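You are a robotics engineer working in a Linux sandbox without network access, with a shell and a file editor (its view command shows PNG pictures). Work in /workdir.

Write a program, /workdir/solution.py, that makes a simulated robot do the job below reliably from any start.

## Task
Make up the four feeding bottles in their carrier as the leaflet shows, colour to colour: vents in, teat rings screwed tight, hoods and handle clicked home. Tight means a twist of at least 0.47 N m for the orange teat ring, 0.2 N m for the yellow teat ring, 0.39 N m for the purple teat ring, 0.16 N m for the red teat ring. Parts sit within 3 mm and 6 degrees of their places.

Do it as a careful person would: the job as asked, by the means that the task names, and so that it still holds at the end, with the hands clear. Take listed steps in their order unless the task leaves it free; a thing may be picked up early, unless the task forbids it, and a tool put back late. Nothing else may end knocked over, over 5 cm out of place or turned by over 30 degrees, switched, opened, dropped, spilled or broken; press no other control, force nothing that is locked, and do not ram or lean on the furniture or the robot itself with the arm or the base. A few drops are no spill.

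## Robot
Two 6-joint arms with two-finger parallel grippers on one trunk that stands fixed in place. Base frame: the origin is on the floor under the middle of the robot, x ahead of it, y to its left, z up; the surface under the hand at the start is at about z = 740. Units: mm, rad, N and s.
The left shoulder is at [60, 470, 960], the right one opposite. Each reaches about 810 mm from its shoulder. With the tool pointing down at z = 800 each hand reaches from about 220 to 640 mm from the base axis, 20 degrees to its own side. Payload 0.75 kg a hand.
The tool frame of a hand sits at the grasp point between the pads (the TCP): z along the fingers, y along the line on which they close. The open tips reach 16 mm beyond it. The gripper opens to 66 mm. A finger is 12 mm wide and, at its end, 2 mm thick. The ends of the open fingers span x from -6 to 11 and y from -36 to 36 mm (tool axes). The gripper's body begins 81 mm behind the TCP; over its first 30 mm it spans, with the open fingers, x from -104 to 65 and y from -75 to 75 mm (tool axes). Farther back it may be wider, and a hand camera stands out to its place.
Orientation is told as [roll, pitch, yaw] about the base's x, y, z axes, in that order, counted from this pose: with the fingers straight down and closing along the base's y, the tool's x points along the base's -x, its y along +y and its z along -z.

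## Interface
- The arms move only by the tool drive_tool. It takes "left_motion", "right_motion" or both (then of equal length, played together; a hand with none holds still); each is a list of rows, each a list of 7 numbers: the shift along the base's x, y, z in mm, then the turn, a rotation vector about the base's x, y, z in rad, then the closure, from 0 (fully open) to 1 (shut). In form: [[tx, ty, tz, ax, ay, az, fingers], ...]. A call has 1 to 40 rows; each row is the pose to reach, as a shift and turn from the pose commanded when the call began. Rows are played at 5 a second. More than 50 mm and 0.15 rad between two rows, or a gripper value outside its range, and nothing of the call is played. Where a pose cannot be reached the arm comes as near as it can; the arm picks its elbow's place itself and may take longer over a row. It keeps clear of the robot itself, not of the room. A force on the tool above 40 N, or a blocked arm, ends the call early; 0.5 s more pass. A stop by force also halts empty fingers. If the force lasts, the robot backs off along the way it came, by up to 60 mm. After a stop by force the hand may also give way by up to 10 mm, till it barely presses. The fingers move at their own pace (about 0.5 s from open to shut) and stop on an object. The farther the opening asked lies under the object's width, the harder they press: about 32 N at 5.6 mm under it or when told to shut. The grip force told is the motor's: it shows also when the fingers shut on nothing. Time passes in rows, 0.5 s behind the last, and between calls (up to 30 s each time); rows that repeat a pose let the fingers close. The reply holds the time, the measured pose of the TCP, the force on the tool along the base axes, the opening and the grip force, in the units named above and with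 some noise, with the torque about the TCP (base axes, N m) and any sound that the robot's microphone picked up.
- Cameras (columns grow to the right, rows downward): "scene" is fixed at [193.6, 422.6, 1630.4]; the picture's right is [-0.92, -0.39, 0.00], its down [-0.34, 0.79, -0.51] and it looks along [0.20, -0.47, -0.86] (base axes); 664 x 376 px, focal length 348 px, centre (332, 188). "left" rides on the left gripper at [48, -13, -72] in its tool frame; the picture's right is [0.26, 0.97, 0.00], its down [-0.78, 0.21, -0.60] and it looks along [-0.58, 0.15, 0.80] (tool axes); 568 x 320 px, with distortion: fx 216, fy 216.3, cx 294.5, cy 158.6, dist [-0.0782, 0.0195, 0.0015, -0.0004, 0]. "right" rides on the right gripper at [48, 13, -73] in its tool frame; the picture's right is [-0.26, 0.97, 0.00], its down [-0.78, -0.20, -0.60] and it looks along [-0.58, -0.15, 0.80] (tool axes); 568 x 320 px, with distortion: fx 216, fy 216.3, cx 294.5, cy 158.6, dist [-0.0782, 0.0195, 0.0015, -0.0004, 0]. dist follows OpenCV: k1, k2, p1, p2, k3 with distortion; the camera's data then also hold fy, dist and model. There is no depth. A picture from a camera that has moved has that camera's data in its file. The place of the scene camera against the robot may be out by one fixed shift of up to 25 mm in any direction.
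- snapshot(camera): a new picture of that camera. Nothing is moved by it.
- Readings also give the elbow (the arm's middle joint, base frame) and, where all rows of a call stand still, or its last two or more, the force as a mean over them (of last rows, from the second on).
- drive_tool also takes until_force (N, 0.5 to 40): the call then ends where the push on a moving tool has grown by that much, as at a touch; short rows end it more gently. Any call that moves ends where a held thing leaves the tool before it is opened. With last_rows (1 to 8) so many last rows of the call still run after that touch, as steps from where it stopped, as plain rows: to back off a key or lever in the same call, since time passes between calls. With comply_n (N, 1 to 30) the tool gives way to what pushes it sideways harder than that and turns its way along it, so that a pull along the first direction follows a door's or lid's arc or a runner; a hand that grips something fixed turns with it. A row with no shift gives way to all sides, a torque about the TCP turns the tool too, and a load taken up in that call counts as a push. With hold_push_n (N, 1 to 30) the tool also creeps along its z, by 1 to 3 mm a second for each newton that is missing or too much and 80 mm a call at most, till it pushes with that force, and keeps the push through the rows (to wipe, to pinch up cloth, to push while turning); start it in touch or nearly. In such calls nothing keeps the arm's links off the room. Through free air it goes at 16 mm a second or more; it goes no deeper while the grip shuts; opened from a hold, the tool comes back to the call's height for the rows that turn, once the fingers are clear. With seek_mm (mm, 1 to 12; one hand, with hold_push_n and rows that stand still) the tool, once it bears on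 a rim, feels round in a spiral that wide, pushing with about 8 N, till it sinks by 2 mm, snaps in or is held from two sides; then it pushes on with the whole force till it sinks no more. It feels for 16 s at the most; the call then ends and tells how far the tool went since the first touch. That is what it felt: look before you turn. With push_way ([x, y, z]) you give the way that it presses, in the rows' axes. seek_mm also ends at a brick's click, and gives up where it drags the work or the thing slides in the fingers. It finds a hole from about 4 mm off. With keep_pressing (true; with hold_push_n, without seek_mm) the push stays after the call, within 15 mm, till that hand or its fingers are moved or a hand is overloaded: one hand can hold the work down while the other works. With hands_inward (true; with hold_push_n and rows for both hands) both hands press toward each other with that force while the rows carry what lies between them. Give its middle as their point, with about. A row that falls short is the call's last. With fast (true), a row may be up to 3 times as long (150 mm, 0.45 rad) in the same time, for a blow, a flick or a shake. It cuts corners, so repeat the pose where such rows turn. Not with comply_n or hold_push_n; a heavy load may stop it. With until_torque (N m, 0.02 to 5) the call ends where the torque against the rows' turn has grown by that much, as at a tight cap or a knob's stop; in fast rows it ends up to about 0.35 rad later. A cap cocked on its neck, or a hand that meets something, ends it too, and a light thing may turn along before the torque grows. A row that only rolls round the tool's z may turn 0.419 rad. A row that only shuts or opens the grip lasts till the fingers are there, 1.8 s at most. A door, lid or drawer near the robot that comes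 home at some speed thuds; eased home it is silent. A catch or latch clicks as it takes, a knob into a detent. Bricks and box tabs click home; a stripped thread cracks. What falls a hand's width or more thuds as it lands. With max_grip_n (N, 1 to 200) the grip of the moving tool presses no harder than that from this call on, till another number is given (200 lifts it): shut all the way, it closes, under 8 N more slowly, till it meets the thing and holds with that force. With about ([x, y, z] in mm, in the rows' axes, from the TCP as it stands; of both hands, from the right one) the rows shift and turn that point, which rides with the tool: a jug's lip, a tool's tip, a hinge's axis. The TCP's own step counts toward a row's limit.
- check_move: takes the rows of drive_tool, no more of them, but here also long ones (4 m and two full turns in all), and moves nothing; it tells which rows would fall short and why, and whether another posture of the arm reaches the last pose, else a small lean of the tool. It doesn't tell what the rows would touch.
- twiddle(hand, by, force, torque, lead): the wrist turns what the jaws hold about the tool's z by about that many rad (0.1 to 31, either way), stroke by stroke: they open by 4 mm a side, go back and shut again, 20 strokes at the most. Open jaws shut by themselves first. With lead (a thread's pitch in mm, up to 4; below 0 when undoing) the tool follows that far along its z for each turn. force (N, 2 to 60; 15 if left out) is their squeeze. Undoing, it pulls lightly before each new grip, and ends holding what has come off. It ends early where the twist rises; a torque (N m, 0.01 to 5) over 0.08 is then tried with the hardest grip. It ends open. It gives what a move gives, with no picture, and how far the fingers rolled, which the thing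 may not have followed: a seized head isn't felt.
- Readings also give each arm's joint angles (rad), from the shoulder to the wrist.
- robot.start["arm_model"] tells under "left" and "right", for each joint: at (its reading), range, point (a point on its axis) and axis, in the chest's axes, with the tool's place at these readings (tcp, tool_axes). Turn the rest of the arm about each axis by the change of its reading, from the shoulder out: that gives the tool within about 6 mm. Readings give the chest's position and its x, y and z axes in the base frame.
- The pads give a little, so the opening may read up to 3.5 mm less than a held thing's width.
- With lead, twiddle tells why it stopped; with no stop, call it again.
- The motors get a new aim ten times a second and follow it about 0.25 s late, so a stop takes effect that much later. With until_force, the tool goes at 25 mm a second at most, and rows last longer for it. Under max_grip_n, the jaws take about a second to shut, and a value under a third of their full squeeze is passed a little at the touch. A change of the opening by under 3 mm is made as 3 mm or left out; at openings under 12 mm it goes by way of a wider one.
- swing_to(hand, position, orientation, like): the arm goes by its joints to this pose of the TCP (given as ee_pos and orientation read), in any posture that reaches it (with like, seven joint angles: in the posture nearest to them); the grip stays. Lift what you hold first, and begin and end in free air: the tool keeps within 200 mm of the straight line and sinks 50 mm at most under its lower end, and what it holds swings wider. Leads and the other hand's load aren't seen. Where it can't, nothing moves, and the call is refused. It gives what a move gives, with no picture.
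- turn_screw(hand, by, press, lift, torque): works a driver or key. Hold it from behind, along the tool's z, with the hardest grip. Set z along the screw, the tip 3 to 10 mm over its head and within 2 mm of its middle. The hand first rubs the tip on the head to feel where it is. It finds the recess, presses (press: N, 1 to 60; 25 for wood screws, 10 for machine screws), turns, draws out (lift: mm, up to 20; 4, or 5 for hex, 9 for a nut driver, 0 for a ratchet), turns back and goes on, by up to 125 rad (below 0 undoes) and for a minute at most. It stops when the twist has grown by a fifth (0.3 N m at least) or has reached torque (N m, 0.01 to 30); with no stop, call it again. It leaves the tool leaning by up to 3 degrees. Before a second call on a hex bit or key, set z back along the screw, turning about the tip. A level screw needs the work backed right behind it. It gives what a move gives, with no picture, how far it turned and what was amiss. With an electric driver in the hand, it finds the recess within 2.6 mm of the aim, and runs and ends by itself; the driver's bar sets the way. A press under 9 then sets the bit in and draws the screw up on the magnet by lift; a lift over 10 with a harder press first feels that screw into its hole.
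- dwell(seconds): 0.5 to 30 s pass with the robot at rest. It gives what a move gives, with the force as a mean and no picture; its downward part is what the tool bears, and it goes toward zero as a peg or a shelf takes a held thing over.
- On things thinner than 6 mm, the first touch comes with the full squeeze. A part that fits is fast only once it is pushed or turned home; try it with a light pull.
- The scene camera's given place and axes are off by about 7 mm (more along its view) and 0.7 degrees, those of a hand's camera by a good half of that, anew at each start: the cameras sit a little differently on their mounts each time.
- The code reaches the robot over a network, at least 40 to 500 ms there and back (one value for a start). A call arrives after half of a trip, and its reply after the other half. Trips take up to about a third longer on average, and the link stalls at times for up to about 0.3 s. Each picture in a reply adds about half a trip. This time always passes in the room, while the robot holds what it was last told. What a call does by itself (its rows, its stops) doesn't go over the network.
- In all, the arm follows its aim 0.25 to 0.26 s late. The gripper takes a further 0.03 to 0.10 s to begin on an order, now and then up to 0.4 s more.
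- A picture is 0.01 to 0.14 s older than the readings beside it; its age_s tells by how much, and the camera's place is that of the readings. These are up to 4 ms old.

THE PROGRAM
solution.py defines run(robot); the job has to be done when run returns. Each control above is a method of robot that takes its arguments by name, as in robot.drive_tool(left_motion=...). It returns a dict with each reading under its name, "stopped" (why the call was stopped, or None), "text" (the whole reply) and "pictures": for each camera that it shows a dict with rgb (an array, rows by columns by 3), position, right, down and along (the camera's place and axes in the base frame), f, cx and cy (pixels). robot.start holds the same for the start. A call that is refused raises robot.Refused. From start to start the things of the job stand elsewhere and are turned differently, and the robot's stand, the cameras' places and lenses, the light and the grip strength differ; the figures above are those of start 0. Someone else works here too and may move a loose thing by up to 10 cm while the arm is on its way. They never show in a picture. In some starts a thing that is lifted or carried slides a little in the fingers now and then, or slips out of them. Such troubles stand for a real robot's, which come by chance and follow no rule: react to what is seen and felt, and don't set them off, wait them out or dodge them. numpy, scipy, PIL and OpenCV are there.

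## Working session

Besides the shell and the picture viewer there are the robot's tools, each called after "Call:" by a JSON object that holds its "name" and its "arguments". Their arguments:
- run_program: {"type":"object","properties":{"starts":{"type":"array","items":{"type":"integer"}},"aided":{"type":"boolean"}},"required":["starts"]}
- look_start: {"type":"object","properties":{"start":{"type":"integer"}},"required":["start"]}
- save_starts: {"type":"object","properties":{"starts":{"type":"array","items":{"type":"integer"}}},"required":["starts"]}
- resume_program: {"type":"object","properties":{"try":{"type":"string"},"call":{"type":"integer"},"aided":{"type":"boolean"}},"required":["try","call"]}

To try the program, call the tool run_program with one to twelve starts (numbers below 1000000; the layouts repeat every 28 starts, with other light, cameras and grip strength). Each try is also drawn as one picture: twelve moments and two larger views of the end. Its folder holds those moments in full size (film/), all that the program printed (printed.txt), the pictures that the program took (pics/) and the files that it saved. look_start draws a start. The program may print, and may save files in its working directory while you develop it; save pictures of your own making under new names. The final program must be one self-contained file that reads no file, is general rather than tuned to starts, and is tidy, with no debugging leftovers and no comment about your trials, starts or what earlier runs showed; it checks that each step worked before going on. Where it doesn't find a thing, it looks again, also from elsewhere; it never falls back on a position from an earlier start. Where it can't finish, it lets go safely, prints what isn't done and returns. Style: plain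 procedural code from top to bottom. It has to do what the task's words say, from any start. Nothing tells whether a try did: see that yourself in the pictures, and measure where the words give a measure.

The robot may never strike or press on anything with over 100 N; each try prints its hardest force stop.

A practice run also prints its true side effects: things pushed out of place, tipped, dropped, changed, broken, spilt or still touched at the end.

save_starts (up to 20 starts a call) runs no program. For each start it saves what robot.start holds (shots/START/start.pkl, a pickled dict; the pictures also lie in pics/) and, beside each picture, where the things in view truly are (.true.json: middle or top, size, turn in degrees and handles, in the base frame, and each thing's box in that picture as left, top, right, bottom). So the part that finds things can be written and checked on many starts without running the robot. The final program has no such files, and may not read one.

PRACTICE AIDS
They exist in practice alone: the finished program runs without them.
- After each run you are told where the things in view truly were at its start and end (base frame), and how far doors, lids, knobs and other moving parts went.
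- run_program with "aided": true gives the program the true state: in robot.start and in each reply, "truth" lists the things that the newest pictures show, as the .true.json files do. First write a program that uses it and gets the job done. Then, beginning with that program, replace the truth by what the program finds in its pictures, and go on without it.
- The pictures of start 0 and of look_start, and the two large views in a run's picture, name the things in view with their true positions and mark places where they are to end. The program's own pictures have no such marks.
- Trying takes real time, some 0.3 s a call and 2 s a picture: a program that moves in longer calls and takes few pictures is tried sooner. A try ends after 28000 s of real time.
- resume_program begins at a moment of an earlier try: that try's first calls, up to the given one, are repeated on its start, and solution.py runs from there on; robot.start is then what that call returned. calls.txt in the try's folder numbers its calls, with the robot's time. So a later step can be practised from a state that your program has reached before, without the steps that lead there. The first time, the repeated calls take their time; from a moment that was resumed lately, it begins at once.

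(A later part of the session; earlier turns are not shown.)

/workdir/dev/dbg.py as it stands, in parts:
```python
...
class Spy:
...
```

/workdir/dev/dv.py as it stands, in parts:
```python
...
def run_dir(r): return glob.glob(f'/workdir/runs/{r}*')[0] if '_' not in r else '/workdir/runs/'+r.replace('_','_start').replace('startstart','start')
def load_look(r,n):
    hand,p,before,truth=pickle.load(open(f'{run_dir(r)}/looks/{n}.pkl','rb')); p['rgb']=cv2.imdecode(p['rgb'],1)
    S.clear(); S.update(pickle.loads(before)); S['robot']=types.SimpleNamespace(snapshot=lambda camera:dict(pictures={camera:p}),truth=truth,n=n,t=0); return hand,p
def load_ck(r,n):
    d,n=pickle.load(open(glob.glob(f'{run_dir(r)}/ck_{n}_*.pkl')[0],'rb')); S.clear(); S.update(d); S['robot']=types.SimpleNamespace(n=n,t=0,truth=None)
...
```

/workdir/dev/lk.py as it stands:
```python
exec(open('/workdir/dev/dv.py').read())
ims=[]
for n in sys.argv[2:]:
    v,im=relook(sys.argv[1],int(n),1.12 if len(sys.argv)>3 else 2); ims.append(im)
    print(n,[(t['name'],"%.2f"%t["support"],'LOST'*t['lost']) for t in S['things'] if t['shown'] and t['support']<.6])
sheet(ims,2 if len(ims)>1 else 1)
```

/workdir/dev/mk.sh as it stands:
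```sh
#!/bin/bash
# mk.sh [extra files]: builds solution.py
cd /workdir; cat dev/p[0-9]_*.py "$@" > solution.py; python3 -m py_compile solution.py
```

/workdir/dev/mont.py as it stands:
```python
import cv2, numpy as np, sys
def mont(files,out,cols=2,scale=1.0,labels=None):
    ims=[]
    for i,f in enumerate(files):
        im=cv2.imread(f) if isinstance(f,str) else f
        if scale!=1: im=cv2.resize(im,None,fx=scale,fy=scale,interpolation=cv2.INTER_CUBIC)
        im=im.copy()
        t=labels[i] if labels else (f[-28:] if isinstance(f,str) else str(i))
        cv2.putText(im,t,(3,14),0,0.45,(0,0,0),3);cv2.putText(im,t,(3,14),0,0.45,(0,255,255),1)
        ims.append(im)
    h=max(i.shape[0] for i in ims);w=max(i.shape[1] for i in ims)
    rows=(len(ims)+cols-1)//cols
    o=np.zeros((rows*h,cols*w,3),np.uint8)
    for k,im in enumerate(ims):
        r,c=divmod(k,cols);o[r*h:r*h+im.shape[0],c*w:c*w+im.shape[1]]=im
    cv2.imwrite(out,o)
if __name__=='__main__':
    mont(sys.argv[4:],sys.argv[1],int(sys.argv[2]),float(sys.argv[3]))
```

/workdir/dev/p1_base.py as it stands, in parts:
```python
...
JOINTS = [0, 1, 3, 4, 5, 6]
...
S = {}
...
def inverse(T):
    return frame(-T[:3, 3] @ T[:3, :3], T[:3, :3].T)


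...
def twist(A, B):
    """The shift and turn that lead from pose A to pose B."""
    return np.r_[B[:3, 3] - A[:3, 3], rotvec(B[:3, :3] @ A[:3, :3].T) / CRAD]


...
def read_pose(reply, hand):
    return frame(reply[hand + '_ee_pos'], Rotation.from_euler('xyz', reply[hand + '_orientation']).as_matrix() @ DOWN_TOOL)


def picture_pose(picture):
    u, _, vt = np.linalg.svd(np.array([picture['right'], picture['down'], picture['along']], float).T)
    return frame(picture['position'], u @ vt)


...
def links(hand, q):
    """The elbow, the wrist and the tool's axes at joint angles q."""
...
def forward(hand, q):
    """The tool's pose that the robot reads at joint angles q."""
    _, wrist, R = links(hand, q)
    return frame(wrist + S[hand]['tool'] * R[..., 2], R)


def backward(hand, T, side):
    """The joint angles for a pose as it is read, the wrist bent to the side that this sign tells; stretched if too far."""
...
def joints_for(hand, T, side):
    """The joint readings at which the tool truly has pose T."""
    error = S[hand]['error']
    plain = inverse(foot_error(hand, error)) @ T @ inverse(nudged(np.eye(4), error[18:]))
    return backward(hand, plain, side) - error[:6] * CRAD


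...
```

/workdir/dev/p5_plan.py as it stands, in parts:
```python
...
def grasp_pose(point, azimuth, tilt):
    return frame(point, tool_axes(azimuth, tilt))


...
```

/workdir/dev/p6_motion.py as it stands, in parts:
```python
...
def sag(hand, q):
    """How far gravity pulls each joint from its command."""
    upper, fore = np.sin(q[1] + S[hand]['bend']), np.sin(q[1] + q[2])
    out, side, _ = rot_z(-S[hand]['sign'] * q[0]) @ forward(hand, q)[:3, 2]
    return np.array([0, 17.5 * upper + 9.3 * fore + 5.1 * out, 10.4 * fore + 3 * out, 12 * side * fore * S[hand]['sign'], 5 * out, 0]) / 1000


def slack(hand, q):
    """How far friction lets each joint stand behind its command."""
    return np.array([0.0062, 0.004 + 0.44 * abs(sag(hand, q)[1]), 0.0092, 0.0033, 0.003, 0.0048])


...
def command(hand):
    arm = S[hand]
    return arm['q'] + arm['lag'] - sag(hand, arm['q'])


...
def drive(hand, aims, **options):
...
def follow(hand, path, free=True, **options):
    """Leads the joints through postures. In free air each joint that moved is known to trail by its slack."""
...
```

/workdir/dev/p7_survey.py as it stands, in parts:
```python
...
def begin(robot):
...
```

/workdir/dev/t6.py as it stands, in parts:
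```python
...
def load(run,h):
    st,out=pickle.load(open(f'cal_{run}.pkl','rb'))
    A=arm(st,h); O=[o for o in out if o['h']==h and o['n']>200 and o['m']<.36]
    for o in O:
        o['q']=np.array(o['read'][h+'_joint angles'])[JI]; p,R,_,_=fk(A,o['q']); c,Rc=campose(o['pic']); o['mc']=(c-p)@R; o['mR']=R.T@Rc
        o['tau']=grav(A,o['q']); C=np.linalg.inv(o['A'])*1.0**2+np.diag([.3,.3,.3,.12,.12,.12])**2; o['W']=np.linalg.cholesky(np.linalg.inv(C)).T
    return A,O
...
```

```bash
cd /workdir; cat > dev/lg.sh <<'EOF'
#!/bin/bash
# lg.sh run from to [exclude regex]
d=/workdir/runs/${1/_/_start}
awk -v a=$2 -v b=$3 '{n=substr($1,2)+0} n>=a&&n<=b' $d/log.txt | grep -Ev "${4:-^\$}" | sed -E 's/ +/ /g; s/\[ /[/g; s/ \]/]/g' | cut -c1-${W:-260}
EOF
chmod +x dev/lg.sh; dev/lg.sh 021_25 50 180; echo; dev/lg.sh 021_3 70 130 look
```

```text
[50 79] confirm red bottle [45. -45. 6.] left
[51 79] look l 0.4s ok11 
[52 79] look r 0.3s ok6 
[52 79] seen at [0. -0.3 0.4] [1. 0.2]
[52 79] fit_vent red
[52 79] grip h73 tilt 30 flip 0
[52 79] pick left vent 5 54
[54 84] look l 0.4s ok7 
[58 88] look l 0.4s ok8 
[61 93] settle [1.2 2.7 -0.2] -> [1.1 0.1 1.1 -0.3 -0.5 -0.] 2
[62 94] shut l 32.1 33.3
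[64 96] look l 0.6s ok7 pR!0 V*6(0,-1,-1|0)
[64 96] place left red bottle [0. 0. 41.5]
[66 100] look r 0.7s ok9 pR!0 V*7(0,0,-1|0)
[67 100] look l 0.4s ok7 V*4(0,-1,0|0)
[71 107] lower 61 [-0.2 0. 1.6] [0.1 -1.1 2.1] True
[72 109] lower 9 [0.6 0.1 3.1] [-0.5 -1.2 2.9] True
[73 110] settle [-0.6 -0.1 -3.1] -> [-1.8 -0.6 -2.7 0. 0.5 0.] 1
[75 113] confirm vent [0. 0. 41.5] left
[76 113] look l 0.4s ok10 
[77 113] look r 0.2s ok7 
[77 113] seen at [0.1 -0.4 0.6] [-0.1 0.6]
[77 113] screw_ring red
[77 113] grip h74 tilt 88 flip 0
[77 113] pick left red bottle 0 66
[79 118] !! swing
[81 120] look l 0.3s ok3 Ha3 C0 V0
[84 125] settle [1.2 1.8 -2.] -> [-0.5 0.1 -1.7 0.3 -0.4 -0.7] 2
[85 125] look l 0.8s ok3 Ha!2 C4 V0(1,-2,0|1)
[89 131] shut l 48.3 33.0
[91 133] look l 0.3s ok1 Ha!3 V0(3,-2,0|0) rB*6(2,-2,0|0)
[91 133] grip h7 tilt 0 flip 0
[91 133] pick right red ring 0 6
[93 136] look r 0.4s ok6 Ha!0 rB*0(1,-3,1|0)
[96 141] settle [3. -0.3 0.4] -> [2.3 -0.9 0.3 -0. -0.8 0.6] 2
[97 141] look r 0.4s ok5 Ha!0 rB*0(1,-3,1|0)
[100 145] settle [2.2 0. -0.4] -> [2.4 -0.1 0.6 0.1 -0.5 -0.] 2
[101 147] shut r 46.8 32.7
[103 148] look r 0.3s ok4 Ha!0 rR*7(1,-1,0|0) rB*0(2,-3,1|0)
[106 158] look l 0.7s ok2 Ha!1 rR*7(-1,-1,0|0) V0(2,-3,1|-2) rB*6(1,-3,1|-2)
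[107 158] look r 0.5s ok6 rH4 pH4 Ha!0 rR*7(0,0,1|0) V0 rB*3(0,0,1|-2)
[110 163] settle [-1.5 -1.8 -16.8] -> [-0.5 -1.2 -1. -0.3 0.4 0.3] 3
[111 163] look l 0.7s ok1 Ha!1 rR*4(0,-1,0|1) V0(2,-1,1|-2) rB*6(1,-1,2|-2)
[112 163] look r 0.5s ok7 rH4 pH3 Ha!0 rR*8(0,0,1|1) rB*5(1,0,2|-1)
[115 168] settle [-0.5 -1.9 -1.2] -> [0.4 -2.3 -5.9 -0.4 0.1 -0.7] 3
[116 168] look l 0.6s ok2 Ha!1 rR*5(-1,0,0|0) V0(2,-1,2|-1) rB*6(0,-1,2|-1)
[117 168] look r 0.6s ok6 rH4 pH3 Ha!0 rR*8(0,0,1|0) rB*4(0,-1,2|-1)
[120 174] settle [-0.2 -2.9 -6.] -> [0.3 1.3 3. 0.8 -0.3 -0.1] 3
[121 174] look l 0.7s ok1 Ha!1 rR*4(0,-2,1|-1) V0 rB*5(0,-1,2|-1)
[122 174] look r 0.3s ok6 rH4 pH4 Ha!0 rR*8(0,-1,1|-1) rB*4(0,-1,2|-1)
[123 178] landed [1. -1.6 114.7] p=[463.4 -117.9 928.4] F=[0.7 0.9 6.2] T=[0.03, 0.09, -0.02] op=46.4 gf=31.7
[124 179] pushed [1.2 -1.8 114.4] p=[463.1 -118. 927.3] F=[2.9 2.1 6.2] T=[0.07, 0.11, 0.05] op=46.4 gf=32.1
[125 182] roll -1.42 [-2.4 0.5 103.4] p=[455.4 -121. 912.7] F=[0.3 0.2 1.1] T=[0.13, -0.41, 0.12] op=46.4 gf=32.4
[126 184] roll -0.02 [-2.3 1. 102.6] p=[451.5 -121.1 910.] F=[5.3 5.7 6.7] T=[-0.06, -0.08, 0.11] op=46.4 gf=31.8
[127 186] roll 1.39 [-1.1 2. 101.5] p=[449.4 -118.9 908.3] F=[0.9 2.8 3.7] T=[-0.01, 0.25, 0.09] op=46.4 gf=32.5
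[128 188] roll 2.80 [-1.5 1.2 99.9] p=[446. -122.2 907.] F=[1. 3. 2.9] T=[0.15, 0.11, 0.08] op=46.4 gf=32.3
[129 189] eased [-1.7 1.3 100.] p=[446.7 -121.6 907.2] F=[5.5 5.2 2.4] T=[0.02, 0.25, 0.11] op=46.4 gf=32.6
[132 195] look l 0.3s ok1 Ha!0 rR0(-10,-9,-5|1) V0(2,-1,2|-1) rB*5(1,-2,2|-1)
[132 195] ring [-7.5 -11.6 96.2] [-0.5 -1.4 57.]
[133 236] !! twidd fingers rolled: 2.618 strokes: 2 stopped: the grip shut on nothing
[133 236] twiddled 1.41 p=[451.7 -117.3 890.6] F=[1. 1.2 2.4] T=[0.14, -0.1, -0.01] op=54.6 gf=15.8
[134 236] look l 0.4s ok0 Ha!0 rR0(-11,-9,-3|0) V0(2,-2,2|-2) rB*4(1,-3,2|-2)
[134 236] ring [-7.5 -11.6 96.2] [-0.5 -1.4 57.]
[136 240] rest right
[137 242] !! drive stopped in row 3 (right hand): the force on the tool passed its limit at 40 N (the readings are from after the stop); the commanded pose is now the measured one
[137 242] travel FAILED right [0.3 -0.4 2. 0. 1.3 -0.1]
[137 242] rest FAILED
[137 242] place left carrier [45. -45. 6.]
[139 248] look r 0.4s ok6 rR5(-10,-6,5|-3) rB*0(3,-6,3|-2)
[141 250] look r 0.4s ok6 rR8(-8,-7,4|-4) V0(4,-4,3|-3) rB*1(4,-8,4|-3)
[142 250] look l 0.3s ok0 Ha4 rR0(-8,-7,4|-4) rB*3(3,-6,4|-4)
[142 250] aim_at FAILED left fn 37.00 carrier
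[142 250] place FAILED
[142 250] place left carrier [45. -45. 6.]
[144 253] look r 0.4s ok6 rR9(-6,-8,4|-4) V0(4,-3,5|-4) rB*0(4,-7,5|-4)
[145 253] look l 0.2s ok0 rR0(-6,-9,5|-2) V0(4,-3,5|-3) rB*3(4,-6,6|-3)
[148 258] settle [-5.3 0.4 -25.5] -> [0.4 1. -1.1 0.4 0.1 0.1] 3
[149 258] look r 0.4s ok9 rR8(-6,-8,6|-2) V0(4,-3,6|-2) rB*1(3,-5,7|-2)
[150 258] look l 0.4s ok1 rR0(-6,-8,5|-1) V0(3,-3,5|-2) rB*4(3,-5,5|-2)
[153 264] lower 21 [1.8 -2.1 11.6] [-2.8 3.7 6.] False
[155 265] look r 0.5s ok9 rR8(-6,-7,6|-1) V0(4,-3,6|-1) rB*1(3,-4,6|-1) V7(-1,2,-2|1)
[156 265] look l 0.3s ok1 rR0(-6,-8,5|0) V0(4,-3,5|-1) rB*5(3,-5,5|-1)
[159 270] settle [-1.5 0.2 -7.6] -> [-0.1 1. -3.3 0.6 -0. -0.2] 3
[160 272] lower 21 [2.1 -1.6 11.] [-2.6 4. 6.2] False
[162 273] look r 0.5s ok9 rR8(-6,-7,5|-1) V0(4,-3,6|-2) rB*1(3,-5,6|-2) V7(-1,1,-2|1)
[163 273] look l 0.3s ok1 rR0(-6,-8,4|-1) V0(4,-2,5|-2) rB*5(3,-3,5|-2)
[166 278] settle [-1.2 0.5 -5.6] -> [0.6 0.9 -2.5 0.7 0.4 0.3] 3
[167 278] look r 0.5s ok9 rR8(-6,-9,5|0) V0(3,-3,6|0) rB*1(2,-4,6|0) V6(-1,1,-2|1)
[168 278] look l 0.3s ok2 rR0(-6,-9,4|0) rB*6(2,-4,4|0)
[171 283] settle [-0.1 0.7 -1.1] -> [0.9 0.9 -1.2 -0.2 0.3 0.4] 3
[172 285] lower 21 [0. 0.2 2.] [-2.6 4.3 3.1] True
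[173 286] lower -0 [1.1 -1.1 7.8] [-3.8 5.7 8.3] False
[174 288] place FAILED
[174 288] place left carrier [45. -45. 6.]
[174 288] place FAILED
[174 288] place left carrier [45. -45. 6.]
[174 288] place FAILED
[174 288] place left carrier [45. -45. 6.]
[174 288] place FAILED
[174 288] screw_ring FAILED
[174 288] click_handle
[174 288] grip h187 tilt 20 flip 1
[174 288] pick right handle 4 36

[72 94] settle [-0.2 -1.1 -7.8] -> [-1.8 0.5 -3.7 0.6 0.8 0.] 3
[73 95] lower 61 [0.1 -0.5 -0.2] [0.5 0.2 1.5] True
[74 97] lower 9 [-0.2 -0.9 0.1] [1.7 -0.1 0.5] True
[76 100] confirm vent [0. 0. 41.5] left
[78 100] seen at [0.3 -0.4 -0.5] [-0.1 0.]
[78 100] screw_ring orange
[78 100] grip h106 tilt 30 flip 0
[78 100] pick left orange bottle 7 65
[83 107] settle [-0.4 1.8 -1.2] -> [-0.3 -0.3 1.3 0.4 -0.2 0.] 2
[87 110] settle [-0.4 1.1 -1.4] -> [-0.8 0.8 0.7 0.5 0.1 -0.3] 2
[88 112] shut l 35.2 33.0
[90 113] place left None [430.4 220.2 744.]
[94 121] settle [1.1 1.7 -2.9] -> [0.2 -1.2 0.6 -0.4 -0.3 -1.] 2
[95 122] lower 4 [-0.3 0.1 -0.6] [0.6 -0.9 1.6] True
[96 123] lower -0 [0.4 -0.4 1.3] [-0.4 -0.3 5.7] True
[96 123] settle [-0.4 0.4 -1.3] -> [-0.4 0.4 -1.3 0.2 0.2 -0.1] 0
[99 126] grip h74 tilt 88 flip 0
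[99 126] pick left orange bottle 0 61
[101 131] !! swing
[102 135] !! drive left hand out of reach, approached as far as the arm can: row 18 (row 18: the arm would meet the robot's body; short by 21.0 mm and 0.0 rad)
[103 136] !! drive left hand out of reach, approached as far as the arm can: row 1 (row 1: the arm would meet the robot's body; short by 23.0 mm and 0.017 rad)
[104 136] !! drive left hand out of reach, approached as far as the arm can: row 1 (row 1: the arm would meet the robot's body; short by 23.0 mm and 0.017 rad)
[105 137] !! drive left hand out of reach, approached as far as the arm can: row 1 (row 1: the arm would meet the robot's body; short by 23.0 mm and 0.017 rad)
[106 138] !! drive left hand out of reach, approached as far as the arm can: row 1 (row 1: the arm would meet the robot's body; short by 24.0 mm and 0.017 rad)
[107 139] !! drive left hand out of reach, approached as far as the arm can: row 1 (row 1: the arm would meet the robot's body; short by 24.0 mm and 0.017 rad)
[108 140] !! drive left hand out of reach, approached as far as the arm can: row 1 (row 1: the arm would meet the robot's body; short by 23.0 mm and 0.017 rad)
[109 140] !! drive left hand out of reach, approached as far as the arm can: row 1 (row 1: the arm would meet the robot's body; short by 24.0 mm and 0.017 rad)
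[109 140] travel FAILED left [1.1 0.8 2.3 1.3 -1.5 -0.1]
[109 140] pick FAILED
[109 140] grip h74 tilt 88 flip 0
[109 140] pick left orange bottle 0 61
[110 142] !! drive left hand out of reach, approached as far as the arm can: row 1 (row 1: the arm would meet the robot's body; short by 24.0 mm and 0.017 rad)
[111 142] !! drive left hand out of reach, approached as far as the arm can: row 1 (row 1: the arm would meet the robot's body; short by 23.0 mm and 0.017 rad)
[112 143] !! drive left hand out of reach, approached as far as the arm can: row 1 (row 1: the arm would meet the robot's body; short by 23.0 mm and 0.017 rad)
[113 144] !! drive left hand out of reach, approached as far as the arm can: row 1 (row 1: the arm would meet the robot's body; short by 23.0 mm and 0.017 rad)
[114 145] !! drive left hand out of reach, approached as far as the arm can: row 1 (row 1: the arm would meet the robot's body; short by 24.0 mm and 0.017 rad)
[115 146] !! drive left hand out of reach, approached as far as the arm can: row 1 (row 1: the arm would meet the robot's body; short by 24.0 mm and 0.017 rad)
[116 146] !! drive left hand out of reach, approached as far as the arm can: row 1 (row 1: the arm would meet the robot's body; short by 23.0 mm and 0.017 rad)
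[117 147] !! drive left hand out of reach, approached as far as the arm can: row 1 (row 1: the arm would meet the robot's body; short by 23.0 mm and 0.017 rad)
[117 147] travel FAILED left [1.1 0.8 2.3 1.3 -1.5 -0.1]
[117 147] pick FAILED
[117 147] grip h74 tilt 88 flip 0
[117 147] pick left orange bottle 0 61
[118 148] !! drive left hand out of reach, approached as far as the arm can: row 1 (row 1: the arm would meet the robot's body; short by 23.0 mm and 0.017 rad)
[119 149] !! drive left hand out of reach, approached as far as the arm can: row 1 (row 1: the arm would meet the robot's body; short by 23.0 mm and 0.017 rad)
[120 150] !! drive left hand out of reach, approached as far as the arm can: row 1 (row 1: the arm would meet the robot's body; short by 23.0 mm and 0.017 rad)
[121 151] !! drive left hand out of reach, approached as far as the arm can: row 1 (row 1: the arm would meet the robot's body; short by 23.0 mm and 0.017 rad)
[122 152] !! drive left hand out of reach, approached as far as the arm can: row 1 (row 1: the arm would meet the robot's body; short by 24.0 mm and 0.017 rad)
[123 152] !! drive left hand out of reach, approached as far as the arm can: row 1 (row 1: the arm would meet the robot's body; short by 23.0 mm and 0.017 rad)
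[124 153] !! drive left hand out of reach, approached as far as the arm can: row 1 (row 1: the arm would meet the robot's body; short by 23.0 mm and 0.017 rad)
[125 154] !! drive left hand out of reach, approached as far as the arm can: row 1 (row 1: the arm would meet the robot's body; short by 23.0 mm and 0.017 rad)
[125 154] travel FAILED left [1.1 0.8 2.3 1.3 -1.5 -0.1]
[125 154] pick FAILED
[125 154] grip h74 tilt 88 flip 0
[125 154] pick left orange bottle 0 61
```

```bash
cd /workdir/dev; python3 lk.py 021_25 106 107 121 122 132 134
```

```text
106 [('handle', '0.20', 'LOST'), ('vent', '0.00', '')]
107 [('red hood', '0.44', ''), ('purple hood', '0.44', ''), ('vent', '0.00', ''), ('red bottle', '0.38', '')]
121 [('handle', '0.13', 'LOST'), ('red ring', '0.44', ''), ('vent', '0.00', ''), ('red bottle', '0.57', '')]
122 [('red hood', '0.47', ''), ('purple hood', '0.43', ''), ('red bottle', '0.44', '')]
132 [('red ring', '0.00', ''), ('vent', '0.00', ''), ('red bottle', '0.51', '')]
134 [('red ring', '0.00', ''), ('vent', '0.00', ''), ('red bottle', '0.45', '')]
```

View /workdir/v/a.png

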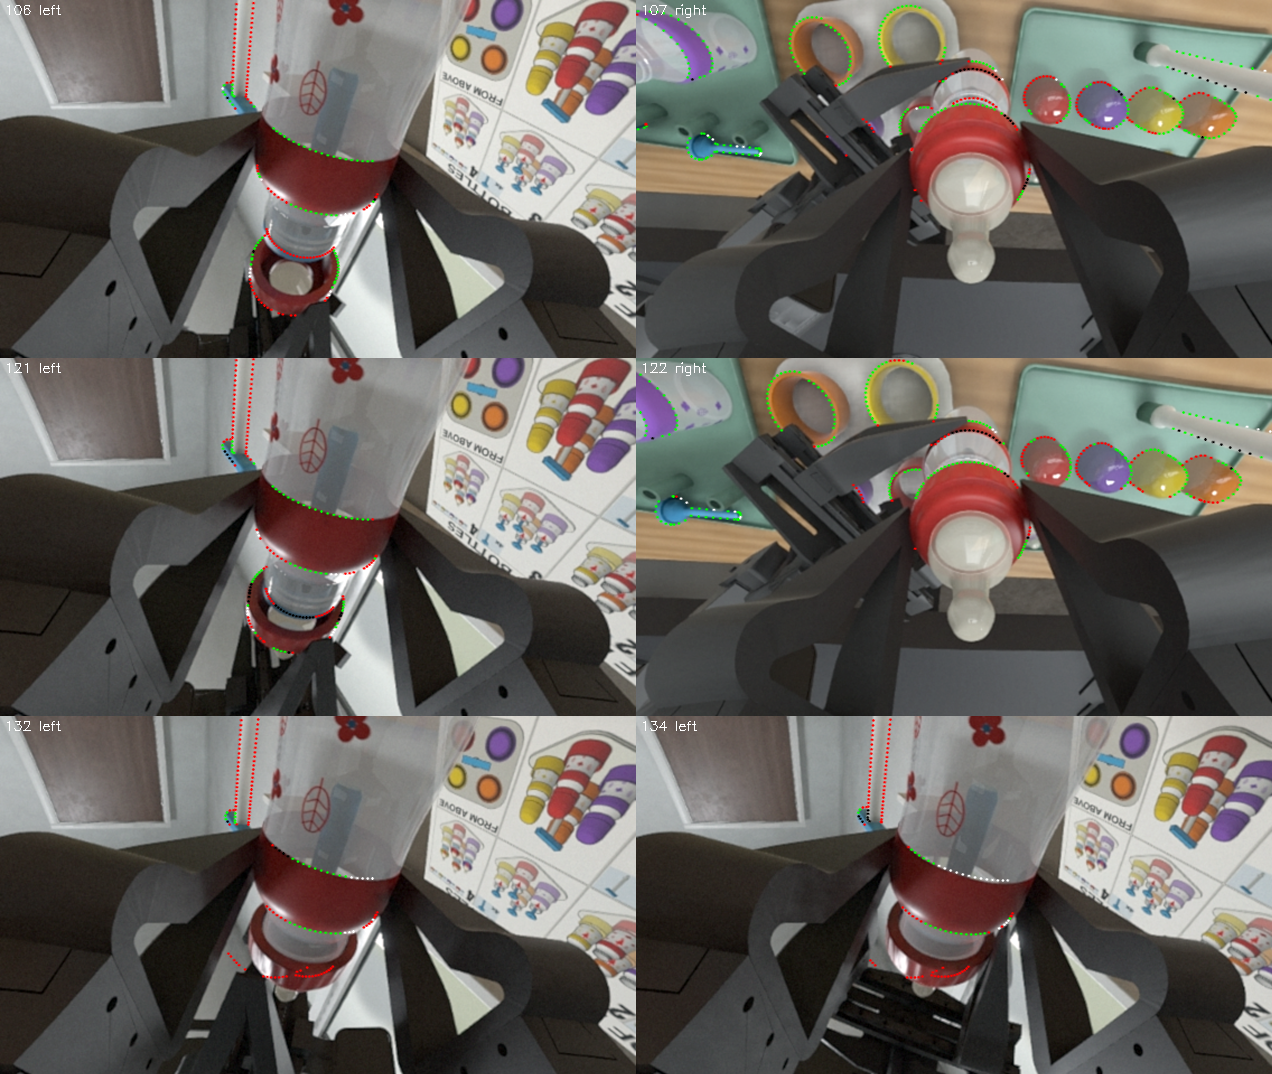

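```bash
cd /workdir/dev; cat > t29.py <<'EOF'
exec(open('/workdir/dev/dv.py').read())
D=[]
for r in ('020_25','020_0','021_25'):
  for f in sorted(glob.glob(run_dir(r)+'/looks/*.pkl'),key=lambda f:int(os.path.basename(f)[:-4]))[:150]:
    hand,p=load_look(r,int(os.path.basename(f)[:-4])); a=S[hand]
    q=backward(hand,picture_pose(p)@inverse(a['mount']),a['q'][4]); D.append(np.r_[q-a['q'],a['lag'],slack(hand,q)])
D=np.array(D)*1000
print(len(D)); print('creep rms',np.sqrt((D[:,:6]**2).mean(0)),'max',np.abs(D[:,:6]).max(0)); print('corr',[(D[:,k]*np.sign(D[:,6+k])).mean() for k in range(6)])
print(np.percentile(np.abs(D[:,6:12])/D[:,12:],[10,30,50,70,90],axis=0))
EOF
python3 t29.py
cat > x12.py <<'EOF'
def run(robot):
    robot=Spy(robot); begin(robot); D=[]
    rng=np.random.default_rng(int(os.getcwd().split('start')[-1]))
    for hand,P in (('right',[(430,-130,930,0,0),(400,-330,900,0,0)]),('left',[(480,60,960,-.8,.8),(430,250,920,-.5,.3)])):
        for x,y,z,az,t in P:
            q0=joints_for(hand,grasp_pose(np.array([x,y,z],float),az,t),1)
            follow(hand,[q0]); c=command(hand)
            for k in range(26):
                if k%13==0: d=rng.choice([-1,1],6)
                step=d*slack(hand,q0)*(3 if k%13==0 else -1.2 if k%13==3 else -.3 if 3<k%13<10 else .4 if k%13<3 else 1.0 if k%13==10 else .6)
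                c=c+step; q=S[hand]['q']; drive(hand,[c,c]); D.append((hand,c,q,S[hand]['q'],robot.t,sag(hand,q),slack(hand,q),S['reply']))
    pickle.dump(D,open('D.pkl','wb'))
EOF
cd ..; dev/mk.sh dev/dbg.py dev/x12.py
```

```text
358
creep rms [1.37 1.75 2.74 2.84 2.01 2.58] max [ 4.06  5.69  9.19 13.03  8.17 12.  ]
corr [np.float64(0.7624120312785213), np.float64(0.8485129066174938), np.float64(0.5719151877879101), np.float64(1.3203719954482849), np.float64(0.9650374514223755), np.float64(0.8584586168489822)]
[[ 0.21  0.7   0.36  0.46  0.39  0.28]
 [ 0.53  0.96  0.82  1.17  0.92  0.87]
 [ 0.91  1.09  1.14  2.15  1.73  1.58]
 [ 1.36  1.28  1.68  3.47  3.49  2.33]
 [ 5.05  2.11  4.59 23.37 14.11  7.  ]]
```

Call:
{"name": "run_program", "arguments": {"starts": [25,3], "aided": true}}

```text
start 25: the program ran to its end; ended at 130 s after 108 calls; force stops 0; side effects: none; picture: runs/022_start25/film.png
truly, at the start (base frame, mm): bottle carrier middle [428.0, -18.0, 758.0], turned -82.0 degrees; orange banded bottle middle [481.0, 211.0, 800.0], turned -97.0 degrees; vent tube middle [413.0, 363.0, 755.0], turned 44.0 degrees; yellow banded bottle middle [498.0, 342.0, 800.0], turned -97.0 degrees; vent tube middle [404.0, 318.0, 755.0], turned -90.0 degrees; purple banded bottle middle [473.0, 146.0, 800.0], turned -97.0 degrees; vent tube middle [337.0, 211.0, 755.0], turned 165.0 degrees; red banded bottle middle [489.0, 277.0, 800.0], turned -97.0 degrees; vent tube middle [368.0, 159.0, 781.0], turned 83.0 degrees; orange teat ring middle [345.0, -269.0, 772.0], turned 90.0 degrees; orange hood middle [428.0, -401.0, 768.0], turned 90.0 degrees; yellow teat ring middle [344.0, -401.0, 772.0], turned 90.0 degrees; yellow hood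 middle [428.0, -335.0, 768.0], turned 90.0 degrees; purple teat ring middle [345.0, -203.0, 772.0], turned 90.0 degrees; purple hood middle [429.0, -269.0, 768.0], turned 90.0 degrees; red teat ring middle [344.0, -335.0, 772.0], turned 90.0 degrees
truly, at the end (base frame, mm): bottle carrier middle [428.0, -18.0, 758.0], turned -82.0 degrees; orange banded bottle middle [481.0, 211.0, 800.0], turned -97.0 degrees; vent tube middle [413.0, 363.0, 755.0], turned 44.0 degrees; yellow banded bottle middle [498.0, 342.0, 800.0], turned -97.0 degrees; vent tube middle [404.0, 318.0, 755.0], turned -90.0 degrees; purple banded bottle middle [473.0, 146.0, 800.0], turned -97.0 degrees; vent tube middle [337.0, 211.0, 755.0], turned 165.0 degrees; red banded bottle middle [489.0, 277.0, 800.0], turned -97.0 degrees; vent tube middle [368.0, 159.0, 781.0], turned 83.0 degrees; orange teat ring middle [345.0, -269.0, 772.0], turned 90.0 degrees; orange hood middle [428.0, -401.0, 768.0], turned 90.0 degrees; yellow teat ring middle [344.0, -401.0, 772.0], turned 90.0 degrees; yellow hood middle [428.0, -335.0, 768.0], turned 90.0 degrees; purple teat ring middle [345.0, -203.0, 772.0], turned 90.0 degrees; purple hood middle [429.0, -269.0, 768.0], turned 90.0 degrees; red teat ring middle [344.0, -335.0, 772.0], turned 90.0 degrees

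start 3: the program ran to its end; ended at 110 s after 108 calls; force stops 0; side effects: none; picture: runs/022_start3/film.png
truly, at the start (base frame, mm): bottle carrier middle [412.0, 12.0, 758.0], turned 173.0 degrees; orange banded bottle middle [482.0, 253.0, 800.0], turned -91.0 degrees; vent tube middle [386.0, 426.0, 757.0], turned -169.0 degrees; yellow banded bottle middle [484.0, 385.0, 800.0], turned -91.0 degrees; vent tube middle [378.0, 322.0, 781.0], turned 89.0 degrees; purple banded bottle middle [480.0, 187.0, 800.0], turned -91.0 degrees; vent tube middle [379.0, 283.0, 755.0], turned -81.0 degrees; red banded bottle middle [483.0, 319.0, 800.0], turned -91.0 degrees; vent tube middle [375.0, 190.0, 781.0], turned 89.0 degrees; orange teat ring middle [397.0, -240.0, 772.0], turned 83.0 degrees; orange hood middle [465.0, -381.0, 768.0], turned 83.0 degrees; yellow teat ring middle [381.0, -371.0, 772.0], turned 83.0 degrees; yellow hood middle [473.0, -316.0, 768.0], turned 83.0 degrees; purple teat ring middle [405.0, -174.0, 772.0], turned 83.0 degrees; purple hood middle [481.0, -250.0, 768.0], turned 83.0 degrees; red teat ring middle [389.0, -305.0, 772.0], turned 83.0 degrees
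truly, at the end (base frame, mm): bottle carrier middle [412.0, 12.0, 758.0], turned 173.0 degrees; orange banded bottle middle [482.0, 253.0, 800.0], turned -91.0 degrees; vent tube middle [386.0, 426.0, 757.0], turned -169.0 degrees; yellow banded bottle middle [484.0, 385.0, 800.0], turned -91.0 degrees; vent tube middle [378.0, 322.0, 781.0], turned 89.0 degrees; purple banded bottle middle [480.0, 187.0, 800.0], turned -91.0 degrees; vent tube middle [379.0, 283.0, 755.0], turned -81.0 degrees; red banded bottle middle [483.0, 319.0, 800.0], turned -91.0 degrees; vent tube middle [375.0, 190.0, 781.0], turned 89.0 degrees; orange teat ring middle [397.0, -240.0, 772.0], turned 83.0 degrees; orange hood middle [465.0, -381.0, 768.0], turned 83.0 degrees; yellow teat ring middle [381.0, -371.0, 772.0], turned 83.0 degrees; yellow hood middle [473.0, -316.0, 768.0], turned 83.0 degrees; purple teat ring middle [405.0, -174.0, 772.0], turned 83.0 degrees; purple hood middle [481.0, -250.0, 768.0], turned 83.0 degrees; red teat ring middle [389.0, -305.0, 772.0], turned 83.0 degrees
```

```bash
cd /workdir/dev; cat > t30.py <<'EOF'
exec(open('/workdir/dev/dv.py').read())
np.set_printoptions(precision=1,suppress=True,linewidth=190)
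for r in ('022_25',):
    D=pickle.load(open(run_dir(r)+'/D.pkl','rb'))
    for k,(hand,c,q0,q,t,sg,sl,rep) in enumerate(D[:26]):
        if k%13==0: print(hand,'slack',sl*1e3,'sag',sg*1e3); c0=c
        print('%.1f'%t,' '.join('%6.1f'%v for v in (c-D[k-1][1])*1e3),'|dq',' '.join('%6.1f'%v for v in (q-q0)*1e3),'|lag',' '.join('%6.1f'%v for v in (c+sg-q)*1e3))
print(D[5][-1]['right_joint angles'],D[5][3],D[5][-1]['text'])
EOF
python3 t30.py
```

```text
right slack [ 6.2 13.3  9.2  3.3  3.   4.8] sag [ 0.  21.1 10.2 -0.1 -0.   0. ]
3.0  219.0  440.6 -678.0   13.3  577.8  668.3 |dq   11.6  -13.4   12.4   -5.2  -10.7  -18.4 |lag    1.8  -17.6    9.9   -0.2   -3.2   -4.6
4.2    2.5   -5.3    3.7   -1.3   -1.2   -1.9 |dq    0.2   -3.0    1.0    0.8    1.3   -1.9 |lag    4.0  -20.0   12.6   -2.4   -5.7   -4.6
5.4    2.5   -5.3    3.7   -1.3   -1.2   -1.9 |dq    2.1  -13.4   16.7   -2.3  -13.4   -3.5 |lag    4.4  -11.9   -0.4   -1.4    6.5   -3.1
6.5   -7.4   15.9  -11.0    4.0    3.6    5.8 |dq   -0.5    0.9   -2.6    2.7    4.7   -0.0 |lag   -2.5    2.9   -8.7   -0.2    5.4    2.7
7.7   -1.9    4.0   -2.8    1.0    0.9    1.4 |dq   -0.1   -0.8   -9.5   -0.0   10.3    2.8 |lag   -4.3    7.7   -2.0    0.8   -4.0    1.4
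8.9   -1.9    4.0   -2.8    1.0    0.9    1.4 |dq   -0.3    0.5   -1.2    0.0    0.7   -0.3 |lag   -5.9   11.2   -3.6    1.8   -3.8    3.1
10.0   -1.9    4.0   -2.8    1.0    0.9    1.4 |dq    1.1    2.2   -0.0   -2.1   -3.0    1.6 |lag   -8.9   12.9   -6.4    5.0    0.2    3.0
11.2   -1.9    4.0   -2.8    1.0    0.9    1.4 |dq   -3.4    7.2   -5.7    3.4    2.3   -1.0 |lag   -7.3    9.8   -3.4    2.5   -1.2    5.4
12.4   -1.9    4.0   -2.8    1.0    0.9    1.4 |dq   -1.9    2.1   -1.9    3.5    2.1   -0.6 |lag   -7.3   11.7   -4.2    0.1   -2.5    7.4
13.5   -1.9    4.0   -2.8    1.0    0.9    1.4 |dq   -1.5    1.3    2.2   -0.7   -5.7    7.6 |lag   -7.6   14.4   -9.2    1.8    4.1    1.2
14.7    6.2  -13.2    9.2   -3.3   -3.0   -4.8 |dq   -0.5    1.1   -1.9    1.4    2.3   -0.8 |lag   -0.9    0.0    1.9   -2.9   -1.2   -2.8
15.9    3.7   -7.9    5.5   -2.0   -1.8   -2.9 |dq    1.1   -0.2    0.1   -7.9   -1.0    0.6 |lag    1.7   -7.7    7.3    3.0   -2.0   -6.2
17.1    3.7   -7.9    5.5   -2.0   -1.8   -2.9 |dq    2.5   -2.3   11.7   -0.1   -6.6   -2.4 |lag    3.0  -13.3    1.1    1.1    2.8   -6.7
right slack [ 6.2 13.2  9.2  3.3  3.   4.8] sag [ 0.  20.9 10.2 -0.1  0.   0. ]
18.3   18.6  -39.7  -27.6   -9.9    9.0  -14.4 |dq   18.8  -41.7  -17.0  -10.0    8.9  -15.7 |lag    2.8  -11.4   -9.5    1.2    2.8   -5.5
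19.5    2.5   -5.3   -3.7   -1.3    1.2   -1.9 |dq   -0.3   -3.8   -0.7    2.2    1.6   -9.8 |lag    5.5  -13.1  -12.3   -2.5    2.7    2.4
20.6    2.5   -5.3   -3.7   -1.3    1.2   -1.9 |dq    3.4   -5.2   -7.3   -4.2    0.1    2.5 |lag    4.7  -13.3   -8.7    0.4    3.8   -2.0
21.8   -7.4   15.9   11.0    4.0   -3.6    5.8 |dq    0.1   -1.1    5.5   -0.4   -2.9    3.3 |lag   -2.9    3.7   -3.0    4.7    3.1    0.4
23.0   -1.9    4.0    2.8    1.0   -0.9    1.4 |dq   -0.4    1.0   -1.7    3.5    3.1   -0.9 |lag   -4.4    6.7    1.5    2.2   -1.0    2.8
24.1   -1.9    4.0    2.8    1.0   -0.9    1.4 |dq    0.4    0.7    0.9    2.9   -4.2    1.9 |lag   -6.7   10.0    3.3    0.3    2.3    2.3
25.3   -1.9    4.0    2.8    1.0   -0.9    1.4 |dq   -0.7   -1.2    6.3    1.4   -3.6   -0.8 |lag   -7.8   15.2   -0.2   -0.0    5.0    4.6
26.4   -1.9    4.0    2.8    1.0   -0.9    1.4 |dq   -5.5    6.6    4.6    2.1    0.2   -0.4 |lag   -4.2   12.5   -2.1   -1.1    3.9    6.4
27.6   -1.9    4.0    2.8    1.0   -0.9    1.4 |dq   -0.1    0.6    1.3    0.0   -1.9   -0.1 |lag   -6.0   15.9   -0.7   -0.0    4.9    7.9
28.8   -1.9    4.0    2.8    1.0   -0.9    1.4 |dq   -1.0    9.0    1.9    0.7    6.9    4.3 |lag   -6.8   10.8    0.1    0.3   -2.9    5.0
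29.9    6.2  -13.2   -9.2   -3.3    3.0   -4.8 |dq    0.4    0.5    1.0   -2.1   -2.3    0.8 |lag   -1.0   -2.9  -10.1   -0.9    2.3   -0.6
31.1    3.7   -7.9   -5.5   -2.0    1.8   -2.9 |dq    0.1   -0.4   -6.4   -0.5    3.1    0.0 |lag    2.6  -10.4   -9.2   -2.4    0.9   -3.4
32.3    3.7   -7.9   -5.5   -2.0    1.8   -2.9 |dq    4.3   -0.0  -10.5   -7.4    5.0   -1.7 |lag    2.0  -18.4   -4.3    3.0   -2.2   -4.7
[0.756, 0.527, 0.0, 1.216, -0.009, 1.382, 0.728] [ 0.8  0.5  1.2 -0.   1.4  0.7] time_s: 8.9
left_ee_pos: [338.0, 103.2, 987.5]
left_orientation: [0.021, 0.014, -0.004]
left_ft_force: [-0.3, -1.0, 1.3]
left_torque: [-0.01, 0.01, 0.01]
left_opening: 65.9
left_grip_force: 0.1
left_joint angles: [0.923, 0.38, 0.0, 1.288, 0.0, 1.499, 0.918]
left_elbow: [161.0, 337.1, 1215.9]
right_ee_pos: [425.9, -127.8, 938.2]
right_orientation: [0.004, -0.017, 0.028]
right_ft_force: [-2.3, -2.5, 0.6]
right_torque: [0.01, 0.07, 0.0]
right_opening: 65.9
right_grip_force: 0.0
right_joint angles: [0.756, 0.527, 0.0, 1.216, -0.009, 1.382, 0.728]
right_elbow: [206.9, -331.0, 1189.0]
right joints allow a turn about the tool's z of: [2.269, -3.665]
chest position: [0.0, -0.1, 960.2]
chest axes: [[1.0, 0.0, 0.0], [0.0, 1.0, 0.0], [0.0, 0.0, 1.0]]
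```

```bash
cd /workdir/dev; cat > t30.py <<'EOF'
exec(open('/workdir/dev/dv.py').read())
np.set_printoptions(precision=1,suppress=True,linewidth=190)
load_ck('021_25',77)
for r in ('022_25',):
    D=pickle.load(open(run_dir(r)+'/D.pkl','rb'))
    J=np.array([np.array(d[-1][d[0]+'_joint angles'])[JOINTS] for d in D]); Q=np.array([d[3] for d in D])
    print('J-Q',(J-Q)[:52].mean(0)*1e3,(J-Q)[:52].std(0)*1e3,(J-Q)[52:].mean(0)*1e3,(J-Q)[52:].std(0)*1e3)
    E=np.array([twist(forward(d[0],j),read_pose(d[-1],d[0])) for d,j in zip(D,J)]); print(E[:26].mean(0),E[:26].std(0)*10,E[78:].mean(0),E[78:].std(0)*10)
    for k,(hand,c,q0,q,t,sg,sl,rep) in enumerate(D[:26]):
        print('%.1f'%t,' '.join('%6.1f'%v for v in (c-D[k-1][1])*1e3),'|dq',' '.join('%4.0f'%v for v in (J[k]-J[k-1])*1e3),'|lag',' '.join('%6.1f'%v for v in (c+sg-J[k])*1e3))
EOF
python3 t30.py
```

```text
J-Q [-0.4 -0.1 -0.4  0.6  1.  -1.3] [0.7 0.7 0.9 0.9 1.  1.1] [ 0.5 -0.1 -1.  -0.6  1.8  0.1] [0.6 0.7 1.  2.2 1.1 2.3]
[ 0.1  0.  -0.2 -0.  -0.1 -0.1] [2.7 3.1 2.9 0.9 1.2 1. ] [ 0.1  0.2 -0.2 -0.1 -0.1  0.1] [2.4 2.1 3.  1.1 0.8 1.1]
3.0  219.0  440.6 -678.0   13.3  577.8  668.3 |dq  223  454 -697   15  574  674 |lag    1.7  -17.5   10.7   -0.9   -3.2   -2.8
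4.2    2.5   -5.3    3.7   -1.3   -1.2   -1.9 |dq    0   -2    0   -1    3    0 |lag    4.2  -20.9   14.4   -1.3   -7.3   -4.7
5.4    2.5   -5.3    3.7   -1.3   -1.2   -1.9 |dq    2  -14   16    0  -12   -4 |lag    4.7  -12.2    2.1   -2.6    3.5   -2.7
6.5   -7.4   15.9  -11.0    4.0    3.6    5.8 |dq    0    0    0    1    2    0 |lag   -2.7    3.6   -8.9    0.3    5.1    3.1
7.7   -1.9    4.0   -2.8    1.0    0.9    1.4 |dq    0    0  -11    0   10    2 |lag   -4.6    7.5   -0.7    1.4   -4.0    2.5
8.9   -1.9    4.0   -2.8    1.0    0.9    1.4 |dq    0    0    0    0    0    0 |lag   -6.5   11.5   -3.4    2.4   -3.1    4.0
10.0   -1.9    4.0   -2.8    1.0    0.9    1.4 |dq    0    4   -1    0   -1    0 |lag   -8.3   11.5   -5.2    3.3   -1.2    5.4
11.2   -1.9    4.0   -2.8    1.0    0.9    1.4 |dq   -4    5   -4    4    1    0 |lag   -6.2   10.5   -3.9    0.3   -1.3    6.9
12.4   -1.9    4.0   -2.8    1.0    0.9    1.4 |dq   -2    2   -1    2    0    0 |lag   -6.0   12.6   -5.7   -0.7   -0.4    8.3
13.5   -1.9    4.0   -2.8    1.0    0.9    1.4 |dq    0    3    0    0   -1    7 |lag   -7.9   13.5   -8.5    0.4    1.5    2.7
14.7    6.2  -13.2    9.2   -3.3   -3.0   -4.8 |dq    0    0   -2    0    0    0 |lag   -1.7    0.3    2.7   -2.9   -1.5   -2.1
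15.9    3.7   -7.9    5.5   -2.0   -1.8   -2.9 |dq    0    0    2   -7    0    0 |lag    2.0   -7.6    6.3    2.1   -3.3   -4.9
17.1    3.7   -7.9    5.5   -2.0   -1.8   -2.9 |dq    2   -2   10    0   -6   -4 |lag    3.7  -13.6    1.8    0.0    0.9   -3.8
18.3   18.6  -39.7  -27.6   -9.9    9.0  -14.4 |dq   19  -42  -17   -9    9  -14 |lag    3.3  -11.4   -8.8   -0.9    0.9   -4.2
19.5    2.5   -5.3   -3.7   -1.3    1.2   -1.9 |dq    0   -3   -2    0    2   -8 |lag    5.8  -13.9  -10.3   -2.3    0.3    1.9
20.6    2.5   -5.3   -3.7   -1.3    1.2   -1.9 |dq    4   -7   -5   -2   -2    0 |lag    4.3  -12.2   -8.9   -1.6    3.6   -0.1
21.8   -7.4   15.9   11.0    4.0   -3.6    5.8 |dq    0    0    3   -2   -2    3 |lag   -3.1    3.7   -0.8    4.3    2.0    2.7
23.0   -1.9    4.0    2.8    1.0   -0.9    1.4 |dq    0    0    0    4    2    0 |lag   -5.0    7.6    1.9    1.3   -0.9    4.1
24.1   -1.9    4.0    2.8    1.0   -0.9    1.4 |dq   -2    0    2    3   -3    0 |lag   -4.9   11.6    2.7   -0.7    1.2    5.6
25.3   -1.9    4.0    2.8    1.0   -0.9    1.4 |dq    0    2    3    0   -2    0 |lag   -6.7   13.6    2.4    0.3    2.3    7.0
26.4   -1.9    4.0    2.8    1.0   -0.9    1.4 |dq   -5    5    7    4   -2    0 |lag   -3.6   12.5   -1.8   -2.6    3.4    8.5
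27.6   -1.9    4.0    2.8    1.0   -0.9    1.4 |dq    0    0    2    0   -2    0 |lag   -5.4   16.5   -1.1   -1.6    4.4    9.9
28.8   -1.9    4.0    2.8    1.0   -0.9    1.4 |dq    0   10    2    0    7    7 |lag   -7.3   10.5   -0.4   -0.6   -3.5    4.3
29.9    6.2  -13.2   -9.2   -3.3    3.0   -4.8 |dq    0    0    0   -2   -1    0 |lag   -1.1   -2.7   -9.6   -1.9    0.5   -0.5
31.1    3.7   -7.9   -5.5   -2.0    1.8   -2.9 |dq    0    0   -5    0    1    0 |lag    2.6  -10.7  -10.2   -3.9    1.3   -3.3
32.3    3.7   -7.9   -5.5   -2.0    1.8   -2.9 |dq    3   -1  -11   -9    6   -2 |lag    3.3  -17.6   -4.7    3.1   -2.9   -4.2
```

```bash
cd /workdir/dev; cat > t31.py <<'EOF'
exec(open('/workdir/dev/dv.py').read())
load_ck('021_3',125)
q=S['left']['q']; e,w,R=links('left',q); print(q,e,w,forward('left',q))
q=np.array([1.1,.8,2.3,1.3,-1.5,-.1]); e,w,R=links('left',q); print(q,e,w,forward('left',q))
print({k:S['left'][k] for k in('shoulder','upper','fore','tool','bend','sign')})
EOF
python3 t31.py; ls ../runs/021_start3/film
```

```text
[ 1.15  0.7   2.28  1.32 -1.48 -0.2 ] [ 157.29  251.22 1150.38] [176.75 207.47 854.24] [[ -0.06  -0.15   0.99 373.8 ]
 [  0.03   0.99   0.15 238.3 ]
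 [ -1.     0.04  -0.05 843.3 ]
 [  0.     0.     0.     1.  ]]
[ 1.1  0.8  2.3  1.3 -1.5 -0.1] [ 176.44  241.12 1126.24] [182.1  230.01 826.52] [[ -0.07  -0.19   0.98 377.61]
 [  0.05   0.98   0.2  269.11]
 [ -1.     0.06  -0.06 814.62]
 [  0.     0.     0.     1.  ]]
{'shoulder': array([ 60. , 469.9, 960. ]), 'upper': 305.83474295769605, 'fore': 299.984599604713, 'tool': 199.74278460059577, 'bend': np.float64(0.1961027527407629), 'sign': np.float64(-1.0)}
00_0s.png
01_12s.png
02_25s.png
03_42s.png
04_52s.png
05_63s.png
06_77s.png
07_90s.png
08_103s.png
09_126s.png
10_142s.png
11_154s.png
```

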